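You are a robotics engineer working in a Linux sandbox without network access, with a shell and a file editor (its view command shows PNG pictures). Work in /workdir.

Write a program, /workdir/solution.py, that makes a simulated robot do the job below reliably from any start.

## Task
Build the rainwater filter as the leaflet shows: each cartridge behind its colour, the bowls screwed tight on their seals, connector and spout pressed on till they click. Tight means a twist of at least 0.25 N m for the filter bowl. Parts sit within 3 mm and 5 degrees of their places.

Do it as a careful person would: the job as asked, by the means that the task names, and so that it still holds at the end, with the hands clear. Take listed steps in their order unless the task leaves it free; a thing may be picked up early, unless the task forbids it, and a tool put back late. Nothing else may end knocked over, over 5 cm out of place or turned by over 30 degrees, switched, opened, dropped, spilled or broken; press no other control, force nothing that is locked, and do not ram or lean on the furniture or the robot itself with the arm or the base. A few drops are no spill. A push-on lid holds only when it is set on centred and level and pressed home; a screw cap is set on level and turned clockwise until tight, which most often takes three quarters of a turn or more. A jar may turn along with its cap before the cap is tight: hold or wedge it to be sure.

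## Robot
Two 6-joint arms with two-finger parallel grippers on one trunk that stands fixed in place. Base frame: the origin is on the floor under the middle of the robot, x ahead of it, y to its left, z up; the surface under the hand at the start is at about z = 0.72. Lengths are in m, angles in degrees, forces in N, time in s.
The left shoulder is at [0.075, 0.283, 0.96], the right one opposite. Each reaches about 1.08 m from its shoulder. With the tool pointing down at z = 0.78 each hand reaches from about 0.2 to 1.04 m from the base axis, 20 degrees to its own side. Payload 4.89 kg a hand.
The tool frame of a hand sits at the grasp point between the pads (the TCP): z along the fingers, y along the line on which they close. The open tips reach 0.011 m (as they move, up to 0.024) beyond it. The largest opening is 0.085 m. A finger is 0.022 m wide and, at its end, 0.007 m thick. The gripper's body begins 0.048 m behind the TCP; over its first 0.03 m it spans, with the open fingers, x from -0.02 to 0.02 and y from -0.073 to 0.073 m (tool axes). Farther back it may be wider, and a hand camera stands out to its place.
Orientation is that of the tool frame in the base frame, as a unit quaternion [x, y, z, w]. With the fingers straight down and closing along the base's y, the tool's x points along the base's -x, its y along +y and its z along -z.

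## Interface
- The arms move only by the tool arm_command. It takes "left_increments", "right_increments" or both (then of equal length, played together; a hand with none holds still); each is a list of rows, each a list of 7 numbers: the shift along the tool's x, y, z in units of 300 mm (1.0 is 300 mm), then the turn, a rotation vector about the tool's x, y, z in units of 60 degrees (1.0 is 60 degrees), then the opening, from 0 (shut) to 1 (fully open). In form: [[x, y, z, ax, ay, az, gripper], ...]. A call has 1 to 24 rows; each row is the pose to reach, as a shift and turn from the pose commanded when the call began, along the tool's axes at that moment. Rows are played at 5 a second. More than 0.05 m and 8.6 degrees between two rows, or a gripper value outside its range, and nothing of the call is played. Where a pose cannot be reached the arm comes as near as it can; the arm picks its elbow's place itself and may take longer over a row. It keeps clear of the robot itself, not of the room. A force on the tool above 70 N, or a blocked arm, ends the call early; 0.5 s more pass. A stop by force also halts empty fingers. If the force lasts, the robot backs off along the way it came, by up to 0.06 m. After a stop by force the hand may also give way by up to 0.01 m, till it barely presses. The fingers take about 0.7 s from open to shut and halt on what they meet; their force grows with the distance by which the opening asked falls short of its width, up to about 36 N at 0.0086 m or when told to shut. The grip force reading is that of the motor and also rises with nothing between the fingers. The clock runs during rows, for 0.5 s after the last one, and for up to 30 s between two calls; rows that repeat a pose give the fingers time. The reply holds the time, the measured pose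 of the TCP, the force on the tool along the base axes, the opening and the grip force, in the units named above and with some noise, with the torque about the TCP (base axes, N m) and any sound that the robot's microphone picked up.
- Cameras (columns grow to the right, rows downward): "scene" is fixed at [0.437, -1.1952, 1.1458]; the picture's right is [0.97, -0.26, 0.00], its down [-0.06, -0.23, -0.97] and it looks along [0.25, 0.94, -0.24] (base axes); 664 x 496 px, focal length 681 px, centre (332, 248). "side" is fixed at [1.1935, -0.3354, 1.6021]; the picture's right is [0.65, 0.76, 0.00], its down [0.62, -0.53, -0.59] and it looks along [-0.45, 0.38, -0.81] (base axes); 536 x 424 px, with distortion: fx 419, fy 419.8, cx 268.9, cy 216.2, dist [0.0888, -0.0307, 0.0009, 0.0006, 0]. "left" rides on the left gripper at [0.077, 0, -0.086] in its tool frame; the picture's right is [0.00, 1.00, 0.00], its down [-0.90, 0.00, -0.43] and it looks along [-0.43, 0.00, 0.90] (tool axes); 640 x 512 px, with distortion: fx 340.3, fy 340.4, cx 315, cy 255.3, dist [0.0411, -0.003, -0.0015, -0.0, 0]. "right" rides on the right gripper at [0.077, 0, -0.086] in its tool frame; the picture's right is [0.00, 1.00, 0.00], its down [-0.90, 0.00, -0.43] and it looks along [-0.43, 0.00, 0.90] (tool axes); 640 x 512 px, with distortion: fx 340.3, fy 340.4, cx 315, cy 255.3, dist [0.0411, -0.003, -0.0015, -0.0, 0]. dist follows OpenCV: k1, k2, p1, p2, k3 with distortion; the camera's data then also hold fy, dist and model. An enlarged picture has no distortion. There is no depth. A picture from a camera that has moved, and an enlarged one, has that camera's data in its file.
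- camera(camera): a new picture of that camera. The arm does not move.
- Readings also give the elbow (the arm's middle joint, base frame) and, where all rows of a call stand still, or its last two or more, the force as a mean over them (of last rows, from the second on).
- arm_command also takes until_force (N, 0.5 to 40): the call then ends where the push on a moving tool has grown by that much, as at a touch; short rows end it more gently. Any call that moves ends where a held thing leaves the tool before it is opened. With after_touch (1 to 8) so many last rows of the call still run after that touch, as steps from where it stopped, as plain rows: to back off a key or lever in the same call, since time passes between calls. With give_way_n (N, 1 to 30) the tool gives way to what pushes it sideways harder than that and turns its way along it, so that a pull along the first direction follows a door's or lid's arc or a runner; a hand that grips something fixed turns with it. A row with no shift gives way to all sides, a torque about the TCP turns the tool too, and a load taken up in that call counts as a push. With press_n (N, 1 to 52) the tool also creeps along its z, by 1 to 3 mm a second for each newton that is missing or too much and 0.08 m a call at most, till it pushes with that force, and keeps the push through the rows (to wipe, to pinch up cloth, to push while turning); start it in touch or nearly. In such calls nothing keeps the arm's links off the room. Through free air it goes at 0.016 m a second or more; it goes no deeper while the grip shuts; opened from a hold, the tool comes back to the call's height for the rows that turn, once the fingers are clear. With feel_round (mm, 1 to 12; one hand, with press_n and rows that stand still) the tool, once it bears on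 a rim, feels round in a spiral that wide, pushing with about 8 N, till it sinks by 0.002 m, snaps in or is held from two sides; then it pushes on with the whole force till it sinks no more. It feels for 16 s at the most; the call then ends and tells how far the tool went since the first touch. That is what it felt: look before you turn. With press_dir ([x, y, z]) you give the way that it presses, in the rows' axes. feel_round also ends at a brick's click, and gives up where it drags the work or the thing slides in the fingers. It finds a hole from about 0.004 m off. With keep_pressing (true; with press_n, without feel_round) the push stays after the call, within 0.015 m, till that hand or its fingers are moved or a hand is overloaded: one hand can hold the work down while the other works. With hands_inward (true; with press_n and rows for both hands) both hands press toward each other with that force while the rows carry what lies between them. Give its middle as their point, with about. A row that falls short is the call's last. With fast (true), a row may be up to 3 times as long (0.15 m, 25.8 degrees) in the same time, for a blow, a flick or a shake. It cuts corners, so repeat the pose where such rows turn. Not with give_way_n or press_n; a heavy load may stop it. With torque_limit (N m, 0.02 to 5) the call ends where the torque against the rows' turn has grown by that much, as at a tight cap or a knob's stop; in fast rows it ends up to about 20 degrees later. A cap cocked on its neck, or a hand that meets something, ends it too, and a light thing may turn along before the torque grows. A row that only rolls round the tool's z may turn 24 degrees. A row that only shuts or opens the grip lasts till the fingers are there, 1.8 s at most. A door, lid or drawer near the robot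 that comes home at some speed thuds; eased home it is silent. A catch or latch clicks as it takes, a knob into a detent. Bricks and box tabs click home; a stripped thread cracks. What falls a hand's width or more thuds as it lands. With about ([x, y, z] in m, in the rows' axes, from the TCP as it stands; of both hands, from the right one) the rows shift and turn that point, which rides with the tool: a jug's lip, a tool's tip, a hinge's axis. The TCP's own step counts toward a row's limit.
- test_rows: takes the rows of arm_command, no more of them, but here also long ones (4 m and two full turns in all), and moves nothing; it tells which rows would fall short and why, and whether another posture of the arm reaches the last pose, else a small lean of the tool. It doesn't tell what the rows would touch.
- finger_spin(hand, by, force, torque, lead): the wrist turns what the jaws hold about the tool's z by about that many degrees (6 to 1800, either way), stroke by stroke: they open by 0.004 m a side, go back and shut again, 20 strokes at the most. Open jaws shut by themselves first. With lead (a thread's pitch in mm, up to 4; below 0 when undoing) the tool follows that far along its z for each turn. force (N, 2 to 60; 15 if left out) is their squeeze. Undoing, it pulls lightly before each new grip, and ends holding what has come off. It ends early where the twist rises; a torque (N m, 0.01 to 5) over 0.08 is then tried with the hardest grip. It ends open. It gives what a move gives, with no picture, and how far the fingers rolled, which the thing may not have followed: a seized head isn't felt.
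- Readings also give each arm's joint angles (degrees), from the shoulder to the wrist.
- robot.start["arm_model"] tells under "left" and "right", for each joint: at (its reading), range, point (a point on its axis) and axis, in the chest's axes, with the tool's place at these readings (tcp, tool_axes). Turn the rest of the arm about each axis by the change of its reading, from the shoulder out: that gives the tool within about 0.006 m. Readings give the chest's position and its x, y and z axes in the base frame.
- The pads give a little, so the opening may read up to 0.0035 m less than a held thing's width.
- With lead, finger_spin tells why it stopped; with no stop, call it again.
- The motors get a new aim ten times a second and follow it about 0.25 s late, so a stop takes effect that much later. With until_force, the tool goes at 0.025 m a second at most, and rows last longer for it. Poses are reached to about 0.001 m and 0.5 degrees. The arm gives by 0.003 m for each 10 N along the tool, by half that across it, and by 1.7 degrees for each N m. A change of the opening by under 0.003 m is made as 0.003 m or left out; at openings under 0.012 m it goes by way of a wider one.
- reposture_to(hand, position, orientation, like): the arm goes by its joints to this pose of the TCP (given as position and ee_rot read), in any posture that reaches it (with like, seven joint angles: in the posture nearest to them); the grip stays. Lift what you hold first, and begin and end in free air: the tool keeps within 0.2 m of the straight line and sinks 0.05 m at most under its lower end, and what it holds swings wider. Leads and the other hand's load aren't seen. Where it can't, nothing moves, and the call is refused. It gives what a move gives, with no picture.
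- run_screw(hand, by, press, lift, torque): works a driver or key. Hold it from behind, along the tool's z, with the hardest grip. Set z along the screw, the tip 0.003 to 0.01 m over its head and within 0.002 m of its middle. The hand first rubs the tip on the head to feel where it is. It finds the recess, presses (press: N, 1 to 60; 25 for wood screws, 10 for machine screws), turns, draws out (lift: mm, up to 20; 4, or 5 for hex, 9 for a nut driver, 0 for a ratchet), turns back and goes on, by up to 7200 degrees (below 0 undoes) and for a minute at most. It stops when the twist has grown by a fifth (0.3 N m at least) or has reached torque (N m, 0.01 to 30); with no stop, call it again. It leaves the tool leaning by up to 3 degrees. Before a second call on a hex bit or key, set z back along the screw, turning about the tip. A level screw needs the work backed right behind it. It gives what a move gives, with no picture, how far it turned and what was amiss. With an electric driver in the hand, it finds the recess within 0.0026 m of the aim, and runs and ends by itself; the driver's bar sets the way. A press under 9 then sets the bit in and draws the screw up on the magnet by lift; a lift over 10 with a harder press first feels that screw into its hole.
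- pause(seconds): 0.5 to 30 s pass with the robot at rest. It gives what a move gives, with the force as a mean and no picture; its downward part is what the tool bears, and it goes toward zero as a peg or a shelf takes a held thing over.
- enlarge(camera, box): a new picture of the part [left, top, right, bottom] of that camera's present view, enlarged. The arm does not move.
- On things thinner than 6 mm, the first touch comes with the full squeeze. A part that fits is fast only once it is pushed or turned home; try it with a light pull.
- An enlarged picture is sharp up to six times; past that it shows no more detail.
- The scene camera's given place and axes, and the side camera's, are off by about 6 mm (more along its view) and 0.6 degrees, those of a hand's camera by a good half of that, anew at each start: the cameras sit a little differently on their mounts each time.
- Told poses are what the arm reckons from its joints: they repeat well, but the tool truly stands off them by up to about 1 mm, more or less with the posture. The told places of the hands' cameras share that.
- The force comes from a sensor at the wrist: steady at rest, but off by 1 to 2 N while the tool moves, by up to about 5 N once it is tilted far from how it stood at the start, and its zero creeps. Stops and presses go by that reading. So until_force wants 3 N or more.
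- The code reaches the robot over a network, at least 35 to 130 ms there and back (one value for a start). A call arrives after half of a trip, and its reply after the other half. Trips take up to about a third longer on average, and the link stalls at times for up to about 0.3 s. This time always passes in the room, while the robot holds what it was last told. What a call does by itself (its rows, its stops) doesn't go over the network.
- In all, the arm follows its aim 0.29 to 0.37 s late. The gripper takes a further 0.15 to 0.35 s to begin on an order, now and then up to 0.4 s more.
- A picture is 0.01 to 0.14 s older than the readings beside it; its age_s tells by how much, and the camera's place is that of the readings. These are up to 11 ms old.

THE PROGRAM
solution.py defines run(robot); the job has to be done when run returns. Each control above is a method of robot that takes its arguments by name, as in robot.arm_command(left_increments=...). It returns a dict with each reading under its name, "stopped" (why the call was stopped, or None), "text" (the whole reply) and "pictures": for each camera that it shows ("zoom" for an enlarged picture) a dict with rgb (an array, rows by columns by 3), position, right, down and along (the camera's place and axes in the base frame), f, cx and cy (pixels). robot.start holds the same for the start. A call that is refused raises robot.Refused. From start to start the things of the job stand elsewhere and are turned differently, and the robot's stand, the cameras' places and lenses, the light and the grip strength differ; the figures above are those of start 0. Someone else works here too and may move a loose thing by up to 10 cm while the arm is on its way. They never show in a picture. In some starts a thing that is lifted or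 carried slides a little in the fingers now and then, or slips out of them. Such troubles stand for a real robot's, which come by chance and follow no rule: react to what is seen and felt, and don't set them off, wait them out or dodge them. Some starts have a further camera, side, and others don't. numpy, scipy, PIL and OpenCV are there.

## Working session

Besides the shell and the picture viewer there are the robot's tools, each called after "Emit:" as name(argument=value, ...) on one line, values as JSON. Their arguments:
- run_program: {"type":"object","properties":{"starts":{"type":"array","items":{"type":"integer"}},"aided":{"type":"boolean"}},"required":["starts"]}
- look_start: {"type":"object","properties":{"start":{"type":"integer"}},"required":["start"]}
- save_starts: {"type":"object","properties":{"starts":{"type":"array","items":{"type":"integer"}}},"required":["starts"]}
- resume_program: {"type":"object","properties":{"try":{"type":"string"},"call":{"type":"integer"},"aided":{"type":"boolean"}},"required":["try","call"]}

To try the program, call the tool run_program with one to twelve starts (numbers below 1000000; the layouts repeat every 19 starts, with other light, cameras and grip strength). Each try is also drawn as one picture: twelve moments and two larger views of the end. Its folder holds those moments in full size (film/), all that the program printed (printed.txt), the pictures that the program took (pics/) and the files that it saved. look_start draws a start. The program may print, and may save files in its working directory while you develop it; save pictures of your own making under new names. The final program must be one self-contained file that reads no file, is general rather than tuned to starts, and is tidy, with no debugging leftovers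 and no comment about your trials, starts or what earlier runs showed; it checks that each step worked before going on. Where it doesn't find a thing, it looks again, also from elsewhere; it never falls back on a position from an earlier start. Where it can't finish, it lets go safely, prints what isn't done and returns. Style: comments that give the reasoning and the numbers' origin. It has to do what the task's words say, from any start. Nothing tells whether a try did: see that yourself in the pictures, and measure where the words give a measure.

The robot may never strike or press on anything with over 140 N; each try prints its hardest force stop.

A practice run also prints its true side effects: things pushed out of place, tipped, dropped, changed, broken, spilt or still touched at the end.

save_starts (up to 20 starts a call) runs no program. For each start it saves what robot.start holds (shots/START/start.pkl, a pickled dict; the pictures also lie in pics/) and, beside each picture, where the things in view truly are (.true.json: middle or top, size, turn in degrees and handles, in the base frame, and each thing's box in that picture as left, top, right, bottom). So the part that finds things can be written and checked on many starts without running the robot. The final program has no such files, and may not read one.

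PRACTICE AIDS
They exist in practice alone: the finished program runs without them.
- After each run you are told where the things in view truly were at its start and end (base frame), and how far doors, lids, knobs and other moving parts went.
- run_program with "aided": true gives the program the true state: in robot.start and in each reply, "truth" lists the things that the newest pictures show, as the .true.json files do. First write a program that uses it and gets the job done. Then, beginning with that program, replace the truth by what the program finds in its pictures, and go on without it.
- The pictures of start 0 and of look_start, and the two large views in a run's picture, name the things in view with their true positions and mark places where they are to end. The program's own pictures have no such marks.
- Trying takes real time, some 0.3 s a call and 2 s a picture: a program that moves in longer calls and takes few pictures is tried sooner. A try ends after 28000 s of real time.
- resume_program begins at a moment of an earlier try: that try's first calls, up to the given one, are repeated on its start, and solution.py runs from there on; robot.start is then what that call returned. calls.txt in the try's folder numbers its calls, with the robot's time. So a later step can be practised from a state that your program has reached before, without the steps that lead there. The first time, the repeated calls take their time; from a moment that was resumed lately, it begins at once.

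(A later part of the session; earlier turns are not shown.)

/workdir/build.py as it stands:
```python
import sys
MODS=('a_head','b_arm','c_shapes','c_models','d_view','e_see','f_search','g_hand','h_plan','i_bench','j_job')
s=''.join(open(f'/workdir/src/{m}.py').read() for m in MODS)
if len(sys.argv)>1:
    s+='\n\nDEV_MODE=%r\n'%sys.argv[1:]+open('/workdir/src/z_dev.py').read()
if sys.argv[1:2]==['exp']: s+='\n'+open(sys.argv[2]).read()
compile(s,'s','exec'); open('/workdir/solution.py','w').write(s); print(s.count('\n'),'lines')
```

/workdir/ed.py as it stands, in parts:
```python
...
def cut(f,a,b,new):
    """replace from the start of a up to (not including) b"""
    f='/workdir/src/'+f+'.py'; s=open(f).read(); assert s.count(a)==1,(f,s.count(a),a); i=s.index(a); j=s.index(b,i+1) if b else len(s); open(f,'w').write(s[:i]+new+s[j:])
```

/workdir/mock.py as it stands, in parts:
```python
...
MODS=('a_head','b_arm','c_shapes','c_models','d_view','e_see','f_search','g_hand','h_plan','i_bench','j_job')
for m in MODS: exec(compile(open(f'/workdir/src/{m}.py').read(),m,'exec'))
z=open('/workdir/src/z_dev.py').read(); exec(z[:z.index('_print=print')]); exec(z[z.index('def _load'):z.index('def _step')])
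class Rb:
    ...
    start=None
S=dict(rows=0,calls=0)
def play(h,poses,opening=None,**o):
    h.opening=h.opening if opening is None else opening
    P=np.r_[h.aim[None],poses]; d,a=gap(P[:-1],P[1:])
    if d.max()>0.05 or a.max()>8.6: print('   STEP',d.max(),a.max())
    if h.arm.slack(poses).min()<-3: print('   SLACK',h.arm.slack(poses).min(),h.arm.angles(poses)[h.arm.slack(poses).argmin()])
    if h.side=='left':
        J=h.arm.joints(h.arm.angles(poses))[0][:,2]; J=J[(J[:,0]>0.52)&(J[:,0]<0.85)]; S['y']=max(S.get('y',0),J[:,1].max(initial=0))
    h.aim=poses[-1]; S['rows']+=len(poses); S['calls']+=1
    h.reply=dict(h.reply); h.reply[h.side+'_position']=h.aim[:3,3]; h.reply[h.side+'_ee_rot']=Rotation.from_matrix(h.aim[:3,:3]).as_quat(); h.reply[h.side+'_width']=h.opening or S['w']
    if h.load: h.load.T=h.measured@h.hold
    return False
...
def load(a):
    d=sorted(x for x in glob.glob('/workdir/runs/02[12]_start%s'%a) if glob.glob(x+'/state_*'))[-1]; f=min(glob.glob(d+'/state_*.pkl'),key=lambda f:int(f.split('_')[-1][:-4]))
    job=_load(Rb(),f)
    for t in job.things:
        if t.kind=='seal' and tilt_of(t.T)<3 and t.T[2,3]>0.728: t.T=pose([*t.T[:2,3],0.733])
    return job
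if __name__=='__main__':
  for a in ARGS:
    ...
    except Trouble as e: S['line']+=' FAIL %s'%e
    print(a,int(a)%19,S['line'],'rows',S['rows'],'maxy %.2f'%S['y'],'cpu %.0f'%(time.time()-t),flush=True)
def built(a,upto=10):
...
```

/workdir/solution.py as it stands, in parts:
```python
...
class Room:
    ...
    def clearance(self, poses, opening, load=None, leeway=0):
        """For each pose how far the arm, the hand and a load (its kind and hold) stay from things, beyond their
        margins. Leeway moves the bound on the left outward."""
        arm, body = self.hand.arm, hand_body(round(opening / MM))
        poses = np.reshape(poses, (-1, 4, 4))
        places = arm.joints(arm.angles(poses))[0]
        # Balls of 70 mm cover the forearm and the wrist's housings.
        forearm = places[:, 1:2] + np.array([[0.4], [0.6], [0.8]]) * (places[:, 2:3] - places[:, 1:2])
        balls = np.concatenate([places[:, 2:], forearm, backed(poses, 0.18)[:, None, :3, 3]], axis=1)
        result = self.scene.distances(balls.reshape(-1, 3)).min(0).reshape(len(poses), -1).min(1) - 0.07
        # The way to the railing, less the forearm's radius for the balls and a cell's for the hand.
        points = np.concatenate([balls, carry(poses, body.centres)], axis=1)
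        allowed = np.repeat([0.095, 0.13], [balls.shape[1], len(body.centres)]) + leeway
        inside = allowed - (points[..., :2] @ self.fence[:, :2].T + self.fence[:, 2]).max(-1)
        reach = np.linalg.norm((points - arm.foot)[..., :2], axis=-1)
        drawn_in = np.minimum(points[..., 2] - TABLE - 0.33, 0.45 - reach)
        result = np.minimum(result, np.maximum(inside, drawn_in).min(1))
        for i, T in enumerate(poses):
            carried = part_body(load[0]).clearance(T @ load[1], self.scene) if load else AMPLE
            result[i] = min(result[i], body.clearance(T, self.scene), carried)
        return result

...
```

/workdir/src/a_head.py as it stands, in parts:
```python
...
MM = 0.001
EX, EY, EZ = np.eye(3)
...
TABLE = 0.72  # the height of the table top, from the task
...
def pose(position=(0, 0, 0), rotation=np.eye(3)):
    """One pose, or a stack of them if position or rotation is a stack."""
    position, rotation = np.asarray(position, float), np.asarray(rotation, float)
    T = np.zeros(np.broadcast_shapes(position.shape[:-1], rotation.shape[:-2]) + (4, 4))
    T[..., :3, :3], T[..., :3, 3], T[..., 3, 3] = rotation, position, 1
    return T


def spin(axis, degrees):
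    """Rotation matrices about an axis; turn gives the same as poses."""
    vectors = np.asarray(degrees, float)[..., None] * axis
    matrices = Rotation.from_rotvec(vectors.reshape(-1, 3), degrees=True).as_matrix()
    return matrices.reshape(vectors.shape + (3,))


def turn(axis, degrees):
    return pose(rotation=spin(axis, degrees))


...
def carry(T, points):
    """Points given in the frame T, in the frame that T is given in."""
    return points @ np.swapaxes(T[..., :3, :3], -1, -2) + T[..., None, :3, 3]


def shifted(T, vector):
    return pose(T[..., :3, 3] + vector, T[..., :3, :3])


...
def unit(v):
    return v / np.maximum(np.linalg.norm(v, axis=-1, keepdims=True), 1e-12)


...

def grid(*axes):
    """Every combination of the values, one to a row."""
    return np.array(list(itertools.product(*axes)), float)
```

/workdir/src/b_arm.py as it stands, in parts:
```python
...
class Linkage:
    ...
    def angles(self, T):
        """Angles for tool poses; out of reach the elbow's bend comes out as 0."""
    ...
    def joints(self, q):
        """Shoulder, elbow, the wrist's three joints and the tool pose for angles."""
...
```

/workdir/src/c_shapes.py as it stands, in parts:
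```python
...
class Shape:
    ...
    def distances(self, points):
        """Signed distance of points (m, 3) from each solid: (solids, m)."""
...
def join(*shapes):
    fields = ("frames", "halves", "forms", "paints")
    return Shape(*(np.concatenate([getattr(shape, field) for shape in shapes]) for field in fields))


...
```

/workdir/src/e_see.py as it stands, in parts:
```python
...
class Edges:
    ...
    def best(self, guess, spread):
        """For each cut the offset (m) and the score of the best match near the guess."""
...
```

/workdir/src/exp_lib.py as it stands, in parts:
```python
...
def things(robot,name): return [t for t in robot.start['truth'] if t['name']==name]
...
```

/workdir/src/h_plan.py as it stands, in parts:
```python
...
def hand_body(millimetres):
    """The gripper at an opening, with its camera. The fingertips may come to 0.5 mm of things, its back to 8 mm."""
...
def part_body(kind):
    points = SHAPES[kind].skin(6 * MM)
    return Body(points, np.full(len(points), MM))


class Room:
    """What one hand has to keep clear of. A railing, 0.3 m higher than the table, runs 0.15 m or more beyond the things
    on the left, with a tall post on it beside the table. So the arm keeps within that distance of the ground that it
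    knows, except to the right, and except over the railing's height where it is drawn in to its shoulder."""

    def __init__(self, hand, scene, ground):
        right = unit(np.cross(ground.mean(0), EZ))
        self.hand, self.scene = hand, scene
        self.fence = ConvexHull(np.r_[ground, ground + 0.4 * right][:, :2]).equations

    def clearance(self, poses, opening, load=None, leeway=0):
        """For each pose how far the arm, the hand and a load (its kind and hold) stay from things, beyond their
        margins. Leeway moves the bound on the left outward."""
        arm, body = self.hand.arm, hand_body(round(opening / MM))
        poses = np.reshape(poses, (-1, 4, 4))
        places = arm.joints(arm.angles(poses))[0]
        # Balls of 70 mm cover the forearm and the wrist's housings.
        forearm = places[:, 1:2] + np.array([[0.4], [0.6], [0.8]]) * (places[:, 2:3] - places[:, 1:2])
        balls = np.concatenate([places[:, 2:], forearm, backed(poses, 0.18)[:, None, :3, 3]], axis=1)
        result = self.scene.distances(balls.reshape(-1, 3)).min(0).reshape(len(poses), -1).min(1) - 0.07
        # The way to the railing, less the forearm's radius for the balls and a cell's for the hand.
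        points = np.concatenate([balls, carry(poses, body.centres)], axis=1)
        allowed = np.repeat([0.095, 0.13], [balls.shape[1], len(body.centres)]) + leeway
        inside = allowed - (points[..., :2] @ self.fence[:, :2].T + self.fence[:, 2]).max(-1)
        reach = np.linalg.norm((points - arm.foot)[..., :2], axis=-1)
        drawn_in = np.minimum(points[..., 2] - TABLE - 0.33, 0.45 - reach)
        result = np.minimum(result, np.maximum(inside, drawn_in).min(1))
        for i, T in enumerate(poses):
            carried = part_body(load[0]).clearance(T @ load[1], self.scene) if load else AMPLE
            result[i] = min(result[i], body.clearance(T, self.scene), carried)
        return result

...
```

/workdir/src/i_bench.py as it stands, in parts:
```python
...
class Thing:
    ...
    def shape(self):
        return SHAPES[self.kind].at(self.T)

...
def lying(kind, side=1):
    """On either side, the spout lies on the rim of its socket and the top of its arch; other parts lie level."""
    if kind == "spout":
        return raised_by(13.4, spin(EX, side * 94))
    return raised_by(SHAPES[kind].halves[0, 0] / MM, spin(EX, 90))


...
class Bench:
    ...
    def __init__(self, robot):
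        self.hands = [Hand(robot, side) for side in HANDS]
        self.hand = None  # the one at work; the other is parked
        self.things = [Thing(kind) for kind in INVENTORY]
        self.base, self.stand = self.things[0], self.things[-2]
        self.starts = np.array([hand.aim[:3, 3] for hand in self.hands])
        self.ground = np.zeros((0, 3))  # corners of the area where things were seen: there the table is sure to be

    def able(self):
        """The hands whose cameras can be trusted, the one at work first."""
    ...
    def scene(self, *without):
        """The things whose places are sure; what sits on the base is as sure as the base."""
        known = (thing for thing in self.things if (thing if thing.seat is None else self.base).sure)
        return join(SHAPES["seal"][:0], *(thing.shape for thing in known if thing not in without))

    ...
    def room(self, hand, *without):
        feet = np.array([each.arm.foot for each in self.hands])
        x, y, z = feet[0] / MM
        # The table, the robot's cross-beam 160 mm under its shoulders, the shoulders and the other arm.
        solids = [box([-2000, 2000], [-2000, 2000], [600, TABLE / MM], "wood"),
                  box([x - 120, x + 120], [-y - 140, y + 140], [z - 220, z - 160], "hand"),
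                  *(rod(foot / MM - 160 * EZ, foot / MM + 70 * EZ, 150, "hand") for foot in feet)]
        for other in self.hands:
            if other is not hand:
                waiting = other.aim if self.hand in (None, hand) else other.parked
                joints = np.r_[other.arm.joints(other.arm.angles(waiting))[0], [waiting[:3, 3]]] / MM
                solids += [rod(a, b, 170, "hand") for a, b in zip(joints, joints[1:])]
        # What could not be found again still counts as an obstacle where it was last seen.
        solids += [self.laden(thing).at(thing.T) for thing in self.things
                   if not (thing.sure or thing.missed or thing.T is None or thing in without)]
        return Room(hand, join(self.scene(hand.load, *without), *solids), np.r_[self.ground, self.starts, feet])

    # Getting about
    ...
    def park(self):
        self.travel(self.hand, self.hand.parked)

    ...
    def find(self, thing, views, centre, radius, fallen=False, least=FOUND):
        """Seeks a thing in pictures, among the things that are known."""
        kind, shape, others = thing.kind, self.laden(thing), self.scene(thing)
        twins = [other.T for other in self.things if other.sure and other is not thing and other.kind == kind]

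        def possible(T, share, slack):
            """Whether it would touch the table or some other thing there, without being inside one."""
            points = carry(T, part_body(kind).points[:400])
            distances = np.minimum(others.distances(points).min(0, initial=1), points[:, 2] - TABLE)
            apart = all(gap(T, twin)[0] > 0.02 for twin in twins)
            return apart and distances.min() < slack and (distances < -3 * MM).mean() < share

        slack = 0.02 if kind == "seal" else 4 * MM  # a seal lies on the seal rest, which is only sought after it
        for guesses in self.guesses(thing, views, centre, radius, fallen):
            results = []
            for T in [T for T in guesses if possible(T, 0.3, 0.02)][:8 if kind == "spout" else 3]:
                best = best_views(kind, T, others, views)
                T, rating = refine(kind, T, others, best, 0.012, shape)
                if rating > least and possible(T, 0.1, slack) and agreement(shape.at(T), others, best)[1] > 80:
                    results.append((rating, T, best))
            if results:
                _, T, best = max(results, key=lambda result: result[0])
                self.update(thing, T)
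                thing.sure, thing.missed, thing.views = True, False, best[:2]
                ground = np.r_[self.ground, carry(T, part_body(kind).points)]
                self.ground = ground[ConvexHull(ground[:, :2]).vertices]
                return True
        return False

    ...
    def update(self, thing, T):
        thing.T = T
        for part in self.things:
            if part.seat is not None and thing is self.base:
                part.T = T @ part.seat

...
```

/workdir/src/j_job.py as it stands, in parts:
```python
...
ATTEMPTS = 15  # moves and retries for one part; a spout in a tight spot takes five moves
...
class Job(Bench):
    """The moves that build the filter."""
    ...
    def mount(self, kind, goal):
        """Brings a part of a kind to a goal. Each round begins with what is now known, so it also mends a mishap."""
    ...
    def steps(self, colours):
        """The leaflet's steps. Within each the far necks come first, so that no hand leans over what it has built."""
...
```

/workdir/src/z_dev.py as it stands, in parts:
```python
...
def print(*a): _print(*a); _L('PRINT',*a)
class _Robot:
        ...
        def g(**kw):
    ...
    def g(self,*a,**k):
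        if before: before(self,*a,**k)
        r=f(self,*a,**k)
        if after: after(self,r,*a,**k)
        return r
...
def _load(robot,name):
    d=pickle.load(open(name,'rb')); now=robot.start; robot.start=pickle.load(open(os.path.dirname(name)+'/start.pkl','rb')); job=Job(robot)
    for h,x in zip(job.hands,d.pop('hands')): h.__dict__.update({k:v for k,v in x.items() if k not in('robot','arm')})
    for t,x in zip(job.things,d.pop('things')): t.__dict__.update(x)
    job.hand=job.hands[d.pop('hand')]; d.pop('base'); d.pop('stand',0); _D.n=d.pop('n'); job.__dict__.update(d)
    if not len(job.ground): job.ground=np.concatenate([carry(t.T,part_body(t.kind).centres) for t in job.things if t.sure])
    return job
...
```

```bash
cd /workdir && cat ed.py && cat > /tmp/e.py <<'E'
import re
def sub(f,a,b):
    p='/workdir/src/'+f+'.py'; s=open(p).read(); assert s.count(a)==1,(f,a,s.count(a)); open(p,'w').write(s.replace(a,b))
sub('h_plan','''    """What one hand has to keep clear of. A railing, 0.3 m higher than the table, runs 0.15 m or more beyond the things
    on the left, with a tall post on it beside the table. So the arm keeps within that distance of the ground that it
    knows, except to the right, and except over the railing's height where it is drawn in to its shoulder."""

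    def __init__(self, hand, scene, ground):
        right = unit(np.cross(ground.mean(0), EZ))
        self.hand, self.scene = hand, scene
        self.fence = ConvexHull(np.r_[ground, ground + 0.4 * right][:, :2]).equations
''','''    """What one hand has to keep clear of. A railing, 0.29 m higher than the table, runs along its left end, with a tall
    post on it. So the arm keeps within 0.15 m of the ground that it knows, except to the right, and except over the
    railing's height where it is drawn in to its shoulder. Below that height it also keeps short of the railing."""

    def __init__(self, hand, scene, ground, laid_out):
        right = unit(np.cross(ground.mean(0), EZ))
        self.hand, self.scene = hand, scene
        self.fence = ConvexHull(np.r_[ground, ground + 0.4 * right][:, :2]).equations
        # The railing stands 0.04 m off the table's end, and the kit is laid out 0.12 m or more from that end; a part
        # that has rolled may lie right at it. The table's heading is only known to 20 degrees, hence a fan of them.
        self.lefts = (spin(EZ, np.arange(-20, 21, 5)) @ -right).T
        self.railing = 0.04 + np.r_[ground @ self.lefts, laid_out @ self.lefts + 0.12].max(0)
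''')
sub('h_plan','''        margins. Leeway moves the bound on the left outward."""''','''        margins. Leeway moves the bounds outward."""''')
sub('h_plan','''        # The way to the railing, less the forearm's radius for the balls and a cell's for the hand.
        points = np.concatenate([balls, carry(poses, body.centres)], axis=1)
        allowed = np.repeat([0.095, 0.13], [balls.shape[1], len(body.centres)]) + leeway
        inside = allowed - (points[..., :2] @ self.fence[:, :2].T + self.fence[:, 2]).max(-1)
        reach = np.linalg.norm((points - arm.foot)[..., :2], axis=-1)
        drawn_in = np.minimum(points[..., 2] - TABLE - 0.33, 0.45 - reach)
        result = np.minimum(result, np.maximum(inside, drawn_in).min(1))
''','''        # The way to the bounds, less the forearm's radius for the balls and a cell's for the hand.
        points = np.concatenate([balls, carry(poses, body.centres)], axis=1)
        radii, heights = np.repeat([0.055, 0.02], [balls.shape[1], len(body.centres)]), points[..., 2] - TABLE
        inside = 0.15 + leeway - radii - (points[..., :2] @ self.fence[:, :2].T + self.fence[:, 2]).max(-1)
        drawn_in = np.minimum(heights - 0.33, 0.45 - np.linalg.norm((points - arm.foot)[..., :2], axis=-1))
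        off_railing = np.maximum((self.railing - points @ self.lefts).min(-1) + leeway, heights - 0.3) - radii
        result = np.minimum(result, np.minimum(np.maximum(inside, drawn_in), off_railing).min(1))
''')
sub('i_bench','''        self.ground = np.zeros((0, 3))  # corners of the area where things were seen: there the table is sure to be
''','''        self.ground = np.zeros((0, 3))  # corners of the area where things were seen: there the table is sure to be
        self.laid_out = self.ground  # the same for the places where each thing was seen first
''')
sub('i_bench','''        return Room(hand, join(self.scene(hand.load, *without), *solids), np.r_[self.ground, self.starts, feet])
''','''        scene = join(self.scene(hand.load, *without), *solids)
        return Room(hand, scene, np.r_[self.ground, self.starts, feet], self.laid_out)
''')
sub('i_bench','''                self.update(thing, T)
                thing.sure, thing.missed, thing.views = True, False, best[:2]
                ground = np.r_[self.ground, carry(T, part_body(kind).points)]
                self.ground = ground[ConvexHull(ground[:, :2]).vertices]
''','''                points = carry(T, part_body(kind).points)
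                self.ground = corners_of(np.r_[self.ground, points])
                if thing.T is None:
                    self.laid_out = corners_of(np.r_[self.laid_out, points])
                self.update(thing, T)
                thing.sure, thing.missed, thing.views = True, False, best[:2]
''')
sub('a_head','''def grid(*axes):''','''def corners_of(points):
    """The corners of the area that points cover, seen from above."""
    return points[ConvexHull(points[:, :2]).vertices]


def grid(*axes):''')
E
python3 /tmp/e.py && python3 - <<'E'
s=open('/workdir/src/z_dev.py').read()
s=s.replace("    return job\ndef _step","    if not len(getattr(job,'laid_out',[0])): job.laid_out=job.ground\n    return job\ndef _step")
open('/workdir/src/z_dev.py','w').write(s)
m=open('/workdir/mock.py').read()
m=m.replace("open(f'/workdir/src/{m}.py')","open(f'/workdir/{os.environ.get(\"SRC\",\"src\")}/{m}.py')")
m=m.replace("""S['y']=max(S.get('y',0),J[:,1].max(initial=0))""","""S['y']=max(S.get('y',0),J[:,1].max(initial=0))
        n,r,_=RA[S['a']]; n=np.r_[n,0]; J=h.arm.joints(h.arm.angles(poses))[0][:,2:]; C=carry(poses,hand_body(round(h.opening/MM)).points[::7])
        for key,X in (('arm',J),('hand',C)): S[key]=min(S.get(key,9),np.hypot(np.maximum(r-X@n,0),np.maximum(X[...,2]-1.005,0)).min())""")
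m=m.replace("S=dict(rows=0,calls=0)","S=dict(rows=0,calls=0); RA=pickle.load(open('/workdir/rails.pkl','rb'))")
m=m.replace("    job=_load(Rb(),f)\n","    job=_load(Rb(),f); S.update(a=int(a)%19,arm=9,hand=9)\n")
m=m.replace("'maxy %.2f'%S['y']","'rail arm %.3f hand %.3f'%(S['arm'],S['hand'])")
open('/workdir/mock.py','w').write(m)
E
nproc; export OMP_NUM_THREADS=1 OPENBLAS_NUM_THREADS=1; (SRC=src_bak4 python3 mock.py $(seq 190 208) > /tmp/old.txt 2>&1 & python3 mock.py $(seq 190 208) > /tmp/new.txt 2>&1; wait); python3 - <<'E'
import re
for a,b in zip(open('/tmp/old.txt'),open('/tmp/new.txt')):
    f=lambda s:re.sub(r' t\d+','',s.split('rows')[0])
    print(a[:6],'same' if f(a)==f(b) else 'DIFF','FAIL' in a,'FAIL' in b,a.split('rows')[-1].strip(),'|',b.split('rows')[-1].strip())
E
```

```text
def sub(f,a,b):
    f='/workdir/src/'+f+'.py'; s=open(f).read(); assert s.count(a)==1,(f,s.count(a),a); open(f,'w').write(s.replace(a,b))
def cut(f,a,b,new):
    """replace from the start of a up to (not including) b"""
    f='/workdir/src/'+f+'.py'; s=open(f).read(); assert s.count(a)==1,(f,s.count(a),a); i=s.index(a); j=s.index(b,i+1) if b else len(s); open(f,'w').write(s[:i]+new+s[j:])
2
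Still running in the background as job /tmp/bash_jobs.1000/c73146252282 (pid 11504).
```

```bash
cd /workdir; J=/tmp/bash_jobs.1000/c73146252282; ls $J; cat $J/rc 2>/dev/null; tail -25 $J/stdout | cut -c1-200; tail -5 $J/stderr; wc -l /tmp/old.txt /tmp/new.txt; pgrep -af mock.py | cut -c1-80; cmp solution.py solution_v16.py && echo solution unchanged; diff -r src src_bak4 -x __pycache__ -q
```

```text
pid
stderr
stdout
waiter
def sub(f,a,b):
    f='/workdir/src/'+f+'.py'; s=open(f).read(); assert s.count(a)==1,(f,s.count(a),a); open(f,'w').write(s.replace(a,b))
def cut(f,a,b,new):
    """replace from the start of a up to (not including) b"""
    f='/workdir/src/'+f+'.py'; s=open(f).read(); assert s.count(a)==1,(f,s.count(a),a); i=s.index(a); j=s.index(b,i+1) if b else len(s); open(f,'w').write(s[:i]+new+s[j:])
2
  14 /tmp/old.txt
  14 /tmp/new.txt
  28 total
solution unchanged
Files src/a_head.py and src_bak4/a_head.py differ
Files src/h_plan.py and src_bak4/h_plan.py differ
Files src/i_bench.py and src_bak4/i_bench.py differ
Files src/z_dev.py and src_bak4/z_dev.py differ
```

```bash
J=/tmp/bash_jobs.1000/c73146252282; tail -19 $J/stdout | cut -c1-170; tail -5 $J/stderr
```

```text
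190 0  DIFF False False 1269 rail arm 0.128 hand 0.154 cpu 14 | 1269 rail arm 0.128 hand 0.154 cpu 13
191 1  DIFF False False 1192 rail arm 0.123 hand 0.144 cpu 13 | 1180 rail arm 0.124 hand 0.143 cpu 13
192 2  same False False 1094 rail arm 0.165 hand 0.160 cpu 10 | 1094 rail arm 0.165 hand 0.160 cpu 10
193 3  DIFF False False 1292 rail arm 0.119 hand 0.143 cpu 69 | 1292 rail arm 0.119 hand 0.143 cpu 69
194 4  same False False 1251 rail arm 0.154 hand 0.149 cpu 142 | 1251 rail arm 0.154 hand 0.149 cpu 142
195 5  DIFF False False 1152 rail arm 0.149 hand 0.176 cpu 17 | 1152 rail arm 0.149 hand 0.176 cpu 16
196 6  DIFF False False 1263 rail arm 0.170 hand 0.165 cpu 113 | 1263 rail arm 0.170 hand 0.165 cpu 115
197 7  DIFF False False 1492 rail arm 0.100 hand 0.141 cpu 172 | 1493 rail arm 0.115 hand 0.141 cpu 171
198 8  same False False 1319 rail arm 0.129 hand 0.156 cpu 99 | 1319 rail arm 0.129 hand 0.156 cpu 101
199 9  DIFF False False 1157 rail arm 0.155 hand 0.164 cpu 12 | 1157 rail arm 0.155 hand 0.164 cpu 12
200 10 same False False 1203 rail arm 0.141 hand 0.161 cpu 13 | 1202 rail arm 0.141 hand 0.161 cpu 13
201 11 same False False 1297 rail arm 0.149 hand 0.160 cpu 18 | 1297 rail arm 0.149 hand 0.160 cpu 18
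202 12 same False False 1366 rail arm 0.153 hand 0.172 cpu 132 | 1366 rail arm 0.153 hand 0.172 cpu 135
203 13 DIFF False False 1217 rail arm 0.133 hand 0.158 cpu 13 | 1217 rail arm 0.133 hand 0.158 cpu 13
204 14 DIFF False False 1285 rail arm 0.147 hand 0.173 cpu 12 | 1283 rail arm 0.147 hand 0.173 cpu 12
205 15 DIFF False False 1389 rail arm 0.134 hand 0.150 cpu 64 | 1382 rail arm 0.134 hand 0.150 cpu 66
206 16 DIFF False False 1381 rail arm 0.156 hand 0.163 cpu 348 | 1381 rail arm 0.156 hand 0.163 cpu 346
207 17 DIFF False False 1193 rail arm 0.117 hand 0.138 cpu 113 | 1193 rail arm 0.117 hand 0.138 cpu 115
208 18 DIFF False False 1183 rail arm 0.129 hand 0.148 cpu 12 | 1183 rail arm 0.129 hand 0.148 cpu 12
```

```bash
cd /workdir && python3 - <<'E'
import re
for a,b in zip(open('/tmp/old.txt'),open('/tmp/new.txt')):
    f=lambda s:re.sub(r' t\d+','',s.split('rows')[0]).split()
    d=[x+'->'+y for x,y in zip(f(a),f(b)) if x!=y]
    if d: print(a[:6],*d[:3],len(f(a))-len(f(b)))
E
cat > /tmp/m11.py <<'E'
import sys; A=sys.argv[1:]; sys.argv=['x']; exec(open('/workdir/mock.py').read().split("if __name__")[0])
for seed in map(int,A):
    rng=np.random.default_rng(seed); a=190+seed%19; job=load(a); n,r,M=RA[a%19]; n=np.r_[n,0]; steps=job.steps(job.colours)
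    k=int(rng.integers(3,9))
    for name,kind,goal in steps[:k]:
        part=[t for t in job.things if t.kind==kind and t.seat is None][0]; part.seat=goal.T
    job.update(job.base,job.base.T)
    for h in job.hands: h.aim=h.parked
    job.starts[0]+=n*(r-0.115-job.starts[0]@n)*(seed%2)
    name,kind,goal=steps[k]; parts=[t for t in job.things if t.kind==kind and t.seat is None]; part=parts[0]
    for other in parts[1:]: job.things.remove(other)
    c0,c1=(np.r_[M[:,:2]@p+M[:,2],0] for p in (np.array([0.066,0.727]),np.array([0.503,1.161])))
    while 1:
        d=rng.uniform(0.05,0.28); p=c0+rng.uniform(0.25,0.85)*(c1-c0)-d*n
        T=pose(p)@turn(EZ,rng.uniform(0,360))@lying(kind); T=shifted(T,(p-carry(T,part_body(kind).points).mean(0))*[1,1,0])
        P=carry(T,part_body(kind).points)
        if job.scene(part).distances(P).min()>0.01 and (P@n).max()<r-0.04: break
    part.T=T; g=np.r_[job.ground,P]; job.ground=g[ConvexHull(g[:,:2]).vertices]
    S.update(line='',rows=0,calls=0,y=0); t=time.time(); ATTEMPTS=4; res='ok'
    import io,contextlib
    def stop(s,plan): raise KeyError
    Job.recover=stop
    try:
        with contextlib.redirect_stdout(io.StringIO()) as o: job.mount(kind,goal); job.park()
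    except (Trouble,KeyError) as e: res='FAIL '+o.getvalue().strip()[-30:]
    print(seed,kind[:5],'gap %.2f'%(r-(P@n).max()),res,'moves',S['line'].count(':'),'arm %.3f hand %.3f'%(S['arm'],S['hand']),'t%.0f'%(time.time()-t),flush=True)
E
export OMP_NUM_THREADS=1 OPENBLAS_NUM_THREADS=1; (SRC=src_bak4 timeout 550 python3 /tmp/m11.py $(seq 1 40) > /tmp/old2.txt 2>&1 & timeout 550 python3 /tmp/m11.py $(seq 1 40) > /tmp/new2.txt 2>&1; wait); paste -d'|' /tmp/old2.txt <(cut -d' ' -f5- /tmp/new2.txt) | cut -c1-170
```

```text
190 0  bow:l27(0,0)->bow:l29(0,0) 0
191 1  bow:l11(0,0)->bow:l14(0,0) 0
193 3  bow:l12(0,0)->bow:l14(0,0) 0
195 5  bow:l12(0,0)->bow:l14(0,0) 0
196 6  bow:l11(0,0)->bow:l14(0,0) 0
197 7  bow:l66(16,16)->bow:l67(16,16) bow:l26(0,0)->bow:l27(0,0) 0
199 9  bow:l11(0,0)->bow:l14(0,0) bow:l11(0,0)->bow:l14(0,0) 0
203 13 bow:l11(0,0)->bow:l14(0,0) bow:l11(0,0)->bow:l14(0,0) 0
204 14 bow:l11(0,0)->bow:l12(0,0) bow:l12(0,0)->bow:l14(0,0) 0
205 15 bow:l11(0,0)->bow:l14(0,0) 0
206 16 bow:l12(0,0)->bow:l15(0,0) 0
207 17 bow:l12(0,0)->bow:l14(0,0) 0
208 18 bow:l13(0,0)->bow:l14(0,0) 0
1 white gap 0.12 ok moves 2 arm 0.036 hand 0.082 t24|ok moves 2 arm 0.092 hand 0.115 t48
2 bowl gap 0.09 ok moves 1 arm 0.127 hand 0.110 t1|ok moves 1 arm 0.127 hand 0.110 t1
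3 bowl gap 0.08 ok moves 2 arm 0.062 hand 0.046 t20|ok moves 2 arm 0.097 hand 0.089 t23
4 bowl gap 0.14 ok moves 1 arm 0.305 hand 0.229 t1|ok moves 1 arm 0.305 hand 0.229 t1
5 bowl gap 0.24 ok moves 2 arm 0.160 hand 0.159 t22|ok moves 2 arm 0.160 hand 0.159 t22
6 black gap 0.12 ok moves 1 arm 0.086 hand 0.087 t1|ok moves 2 arm 0.159 hand 0.140 t46
7 bowl gap 0.26 ok moves 1 arm 0.171 hand 0.122 t1|ok moves 1 arm 0.171 hand 0.122 t1
8 bowl gap 0.27 ok moves 1 arm 0.168 hand 0.129 t1|ok moves 1 arm 0.168 hand 0.129 t1
9 black gap 0.13 ok moves 1 arm 0.082 hand 0.073 t1|FAIL ge: no hand can bring it there moves 0 arm 9.000 hand 9.000 t45
10 bowl gap 0.08 ok moves 2 arm 0.041 hand 0.071 t21|FAIL wl: no hand can bring it there moves 0 arm 9.000 hand 9.000 t32
11 white gap 0.07 ok moves 1 arm 0.100 hand 0.070 t0|ok moves 1 arm 0.100 hand 0.070 t1
12 bowl gap 0.24 ok moves 1 arm 0.402 hand 0.328 t1|ok moves 1 arm 0.402 hand 0.328 t1
13 bowl gap 0.25 ok moves 2 arm 0.148 hand 0.139 t24|ok moves 2 arm 0.148 hand 0.139 t24
14 white gap 0.12 ok moves 2 arm 0.123 hand 0.138 t46|ok moves 2 arm 0.123 hand 0.138 t47
15 bowl gap 0.21 ok moves 1 arm 0.338 hand 0.195 t1|ok moves 1 arm 0.338 hand 0.195 t1
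16 bowl gap 0.13 ok moves 1 arm 0.074 hand 0.134 t1|ok moves 2 arm 0.147 hand 0.133 t27
17 bowl gap 0.07 ok moves 2 arm 0.091 hand 0.087 t19|ok moves 2 arm 0.091 hand 0.087 t21
18 bowl gap 0.18 ok moves 1 arm 0.220 hand 0.153 t1|ok moves 1 arm 0.220 hand 0.153 t1
19 bowl gap 0.23 ok moves 1 arm 0.219 hand 0.161 t1|ok moves 1 arm 0.219 hand 0.161 t1
20 bowl gap 0.14 ok moves 2 arm 0.058 hand 0.063 t21|ok moves 2 arm 0.103 hand 0.118 t24
21 blue  gap 0.18 ok moves 1 arm 0.199 hand 0.168 t1|0.18 ok moves 1 arm 0.199 hand 0.168 t1
22 bowl gap 0.08 ok moves 1 arm 0.031 hand 0.052 t1|ok moves 2 arm 0.102 hand 0.067 t23
23 white gap 0.19 ok moves 1 arm 0.209 hand 0.187 t1|ok moves 1 arm 0.209 hand 0.187 t0
24 blue  gap 0.13 ok moves 2 arm 0.052 hand 0.053 t26|
25 bowl gap 0.23 ok moves 1 arm 0.154 hand 0.143 t1|
26 bowl gap 0.10 FAIL bowl: there is no clear way moves 1 arm 9.000 hand 9.000 t0|
27 black gap 0.12 ok moves 2 arm 0.090 hand 0.119 t45|
28 bowl gap 0.22 ok moves 1 arm 0.343 hand 0.163 t1|
29 bowl gap 0.17 ok moves 2 arm 0.096 hand 0.110 t23|
30 white gap 0.14 ok moves 1 arm 9.000 hand 9.000 t1|
31 bowl gap 0.05 ok moves 1 arm 0.024 hand 0.052 t1|
32 bowl gap 0.17 ok moves 2 arm 0.091 hand 0.135 t21|
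33 bowl gap 0.19 ok moves 2 arm 0.107 hand 0.114 t24|
34 black gap 0.15 ok moves 1 arm 0.154 hand 0.140 t0|
35 black gap 0.14 FAIL ge: no hand can bring it there moves 0 arm 9.000 hand 9.000 t52|
36 black gap 0.13 FAIL ge: no hand can bring it there moves 0 arm 9.000 hand 9.000 t42|
37 black gap 0.11 ok moves 1 arm 0.148 hand 0.111 t0|
38 blue  gap 0.10 ok moves 2 arm 0.061 hand 0.066 t26|
39 bowl gap 0.17 ok moves 1 arm 0.116 hand 0.108 t1|
40 bowl gap 0.18 ok moves 1 arm 0.158 hand 0.135 t1|
```

```bash
cd /workdir && cat > /tmp/e.py <<'E'
from ed import *
cut('h_plan','        # The way to the bounds, less','        for i, T in enumerate(poses):','''        points = np.concatenate([balls, carry(poses, body.centres)], axis=1)
        counts, heights = [balls.shape[1], len(body.centres)], points[..., 2] - TABLE
        # The 0.15 m round the ground, less the forearm's radius for the balls and a cell's for the hand.
        allowed = np.repeat([0.095, 0.13], counts) + leeway
        inside = allowed - (points[..., :2] @ self.fence[:, :2].T + self.fence[:, 2]).max(-1)
        drawn_in = np.minimum(heights - 0.33, 0.45 - np.linalg.norm((points - arm.foot)[..., :2], axis=-1))
        beside = (self.railing - points @ self.lefts).min(-1) + leeway
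        off_railing = np.maximum(beside, heights - 0.29) - np.repeat([0.07, 0.02], counts)
        result = np.minimum(result, np.minimum(np.maximum(inside, drawn_in), off_railing).min(1))
''')
sub('h_plan','laid out 0.12 m or more','laid out 0.13 m or more')
sub('h_plan','laid_out @ self.lefts + 0.12]','laid_out @ self.lefts + 0.13]')
E
PYTHONPATH=. python3 /tmp/e.py && python3 build.py && diff solution_v16.py solution.py; awk 'length>120' solution.py | wc -l
export OMP_NUM_THREADS=1 OPENBLAS_NUM_THREADS=1; (timeout 540 python3 mock.py 190 191 192 193 195 197 199 200 201 > /tmp/n1.txt 2>&1 & timeout 540 python3 mock.py 203 204 205 207 208 198 194 > /tmp/n2.txt 2>&1; wait); cat /tmp/n1.txt /tmp/n2.txt | awk '{f=($0~/FAIL/)?"FAIL":"ok"; print $1,$2,f,$(NF-7),$(NF-4),$(NF-2)}'
```

```text
2169 lines
122a123,127
> def corners_of(points):
>     """The corners of the area that points cover, seen from above."""
>     return points[ConvexHull(points[:, :2]).vertices]
> 
> 
1013,1015c1018,1020
<     """What one hand has to keep clear of. A railing, 0.3 m higher than the table, runs 0.15 m or more beyond the things
<     on the left, with a tall post on it beside the table. So the arm keeps within that distance of the ground that it
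<     knows, except to the right, and except over the railing's height where it is drawn in to its shoulder."""
---
>     """What one hand has to keep clear of. A railing, 0.29 m higher than the table, runs along its left end, with a tall
>     post on it. So the arm keeps within 0.15 m of the ground that it knows, except to the right, and except over the
>     railing's height where it is drawn in to its shoulder. Below that height it also keeps short of the railing."""
1017c1022
<     def __init__(self, hand, scene, ground):
---
>     def __init__(self, hand, scene, ground, laid_out):
1020a1026,1029
>         # The railing stands 0.04 m off the table's end, and the kit is laid out 0.13 m or more from that end; a part
>         # that has rolled may lie right at it. The table's heading is only known to 20 degrees, hence a fan of them.
>         self.lefts = (spin(EZ, np.arange(-20, 21, 5)) @ -right).T
>         self.railing = 0.04 + np.r_[ground @ self.lefts, laid_out @ self.lefts + 0.13].max(0)
1024c1033
<         margins. Leeway moves the bound on the left outward."""
---
>         margins. Leeway moves the bounds outward."""
1032d1040
<         # The way to the railing, less the forearm's radius for the balls and a cell's for the hand.
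1034c1042,1044
<         allowed = np.repeat([0.095, 0.13], [balls.shape[1], len(body.centres)]) + leeway
---
>         counts, heights = [balls.shape[1], len(body.centres)], points[..., 2] - TABLE
>         # The 0.15 m round the ground, less the forearm's radius for the balls and a cell's for the hand.
>         allowed = np.repeat([0.095, 0.13], counts) + leeway
1036,1038c1046,1049
<         reach = np.linalg.norm((points - arm.foot)[..., :2], axis=-1)
<         drawn_in = np.minimum(points[..., 2] - TABLE - 0.33, 0.45 - reach)
<         result = np.minimum(result, np.maximum(inside, drawn_in).min(1))
---
>         drawn_in = np.minimum(heights - 0.33, 0.45 - np.linalg.norm((points - arm.foot)[..., :2], axis=-1))
>         beside = (self.railing - points @ self.lefts).min(-1) + leeway
>         off_railing = np.maximum(beside, heights - 0.29) - np.repeat([0.07, 0.02], counts)
>         result = np.minimum(result, np.minimum(np.maximum(inside, drawn_in), off_railing).min(1))
1268a1280
>         self.laid_out = self.ground  # the same for the places where each thing was seen first
1299c1311,1312
<         return Room(hand, join(self.scene(hand.load, *without), *solids), np.r_[self.ground, self.starts, feet])
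---
>         scene = join(self.scene(hand.load, *without), *solids)
>         return Room(hand, scene, np.r_[self.ground, self.starts, feet], self.laid_out)
1421a1435,1438
>                 points = carry(T, part_body(kind).points)
>                 self.ground = corners_of(np.r_[self.ground, points])
>                 if thing.T is None:
>                     self.laid_out = corners_of(np.r_[self.laid_out, points])
1424,1425d1440
<                 ground = np.r_[self.ground, carry(T, part_body(kind).points)]
<                 self.ground = ground[ConvexHull(ground[:, :2]).vertices]
0
190 0 ok 1264 0.121 0.129
191 1 ok 1183 0.130 0.144
192 2 ok 1094 0.165 0.160
193 3 ok 1293 0.125 0.144
195 5 ok 1154 0.149 0.176
197 7 ok 1493 0.115 0.141
199 9 ok 1161 0.163 0.164
200 10 ok 1204 0.146 0.162
201 11 ok 1298 0.150 0.160
203 13 ok 1220 0.139 0.159
204 14 ok 1286 0.147 0.174
205 15 ok 1383 0.139 0.151
207 17 ok 1195 0.130 0.138
208 18 ok 1187 0.135 0.149
198 8 ok 1327 0.133 0.157
194 4 ok 1251 0.154 0.149
```

```bash
cd /workdir && rm -rf src_bak5 && cp -r src src_bak5 && cp solution.py solution_v17.py && md5sum solution.py
```

```text
528f61ee9939759a3442ec03490f9938  solution.py
```

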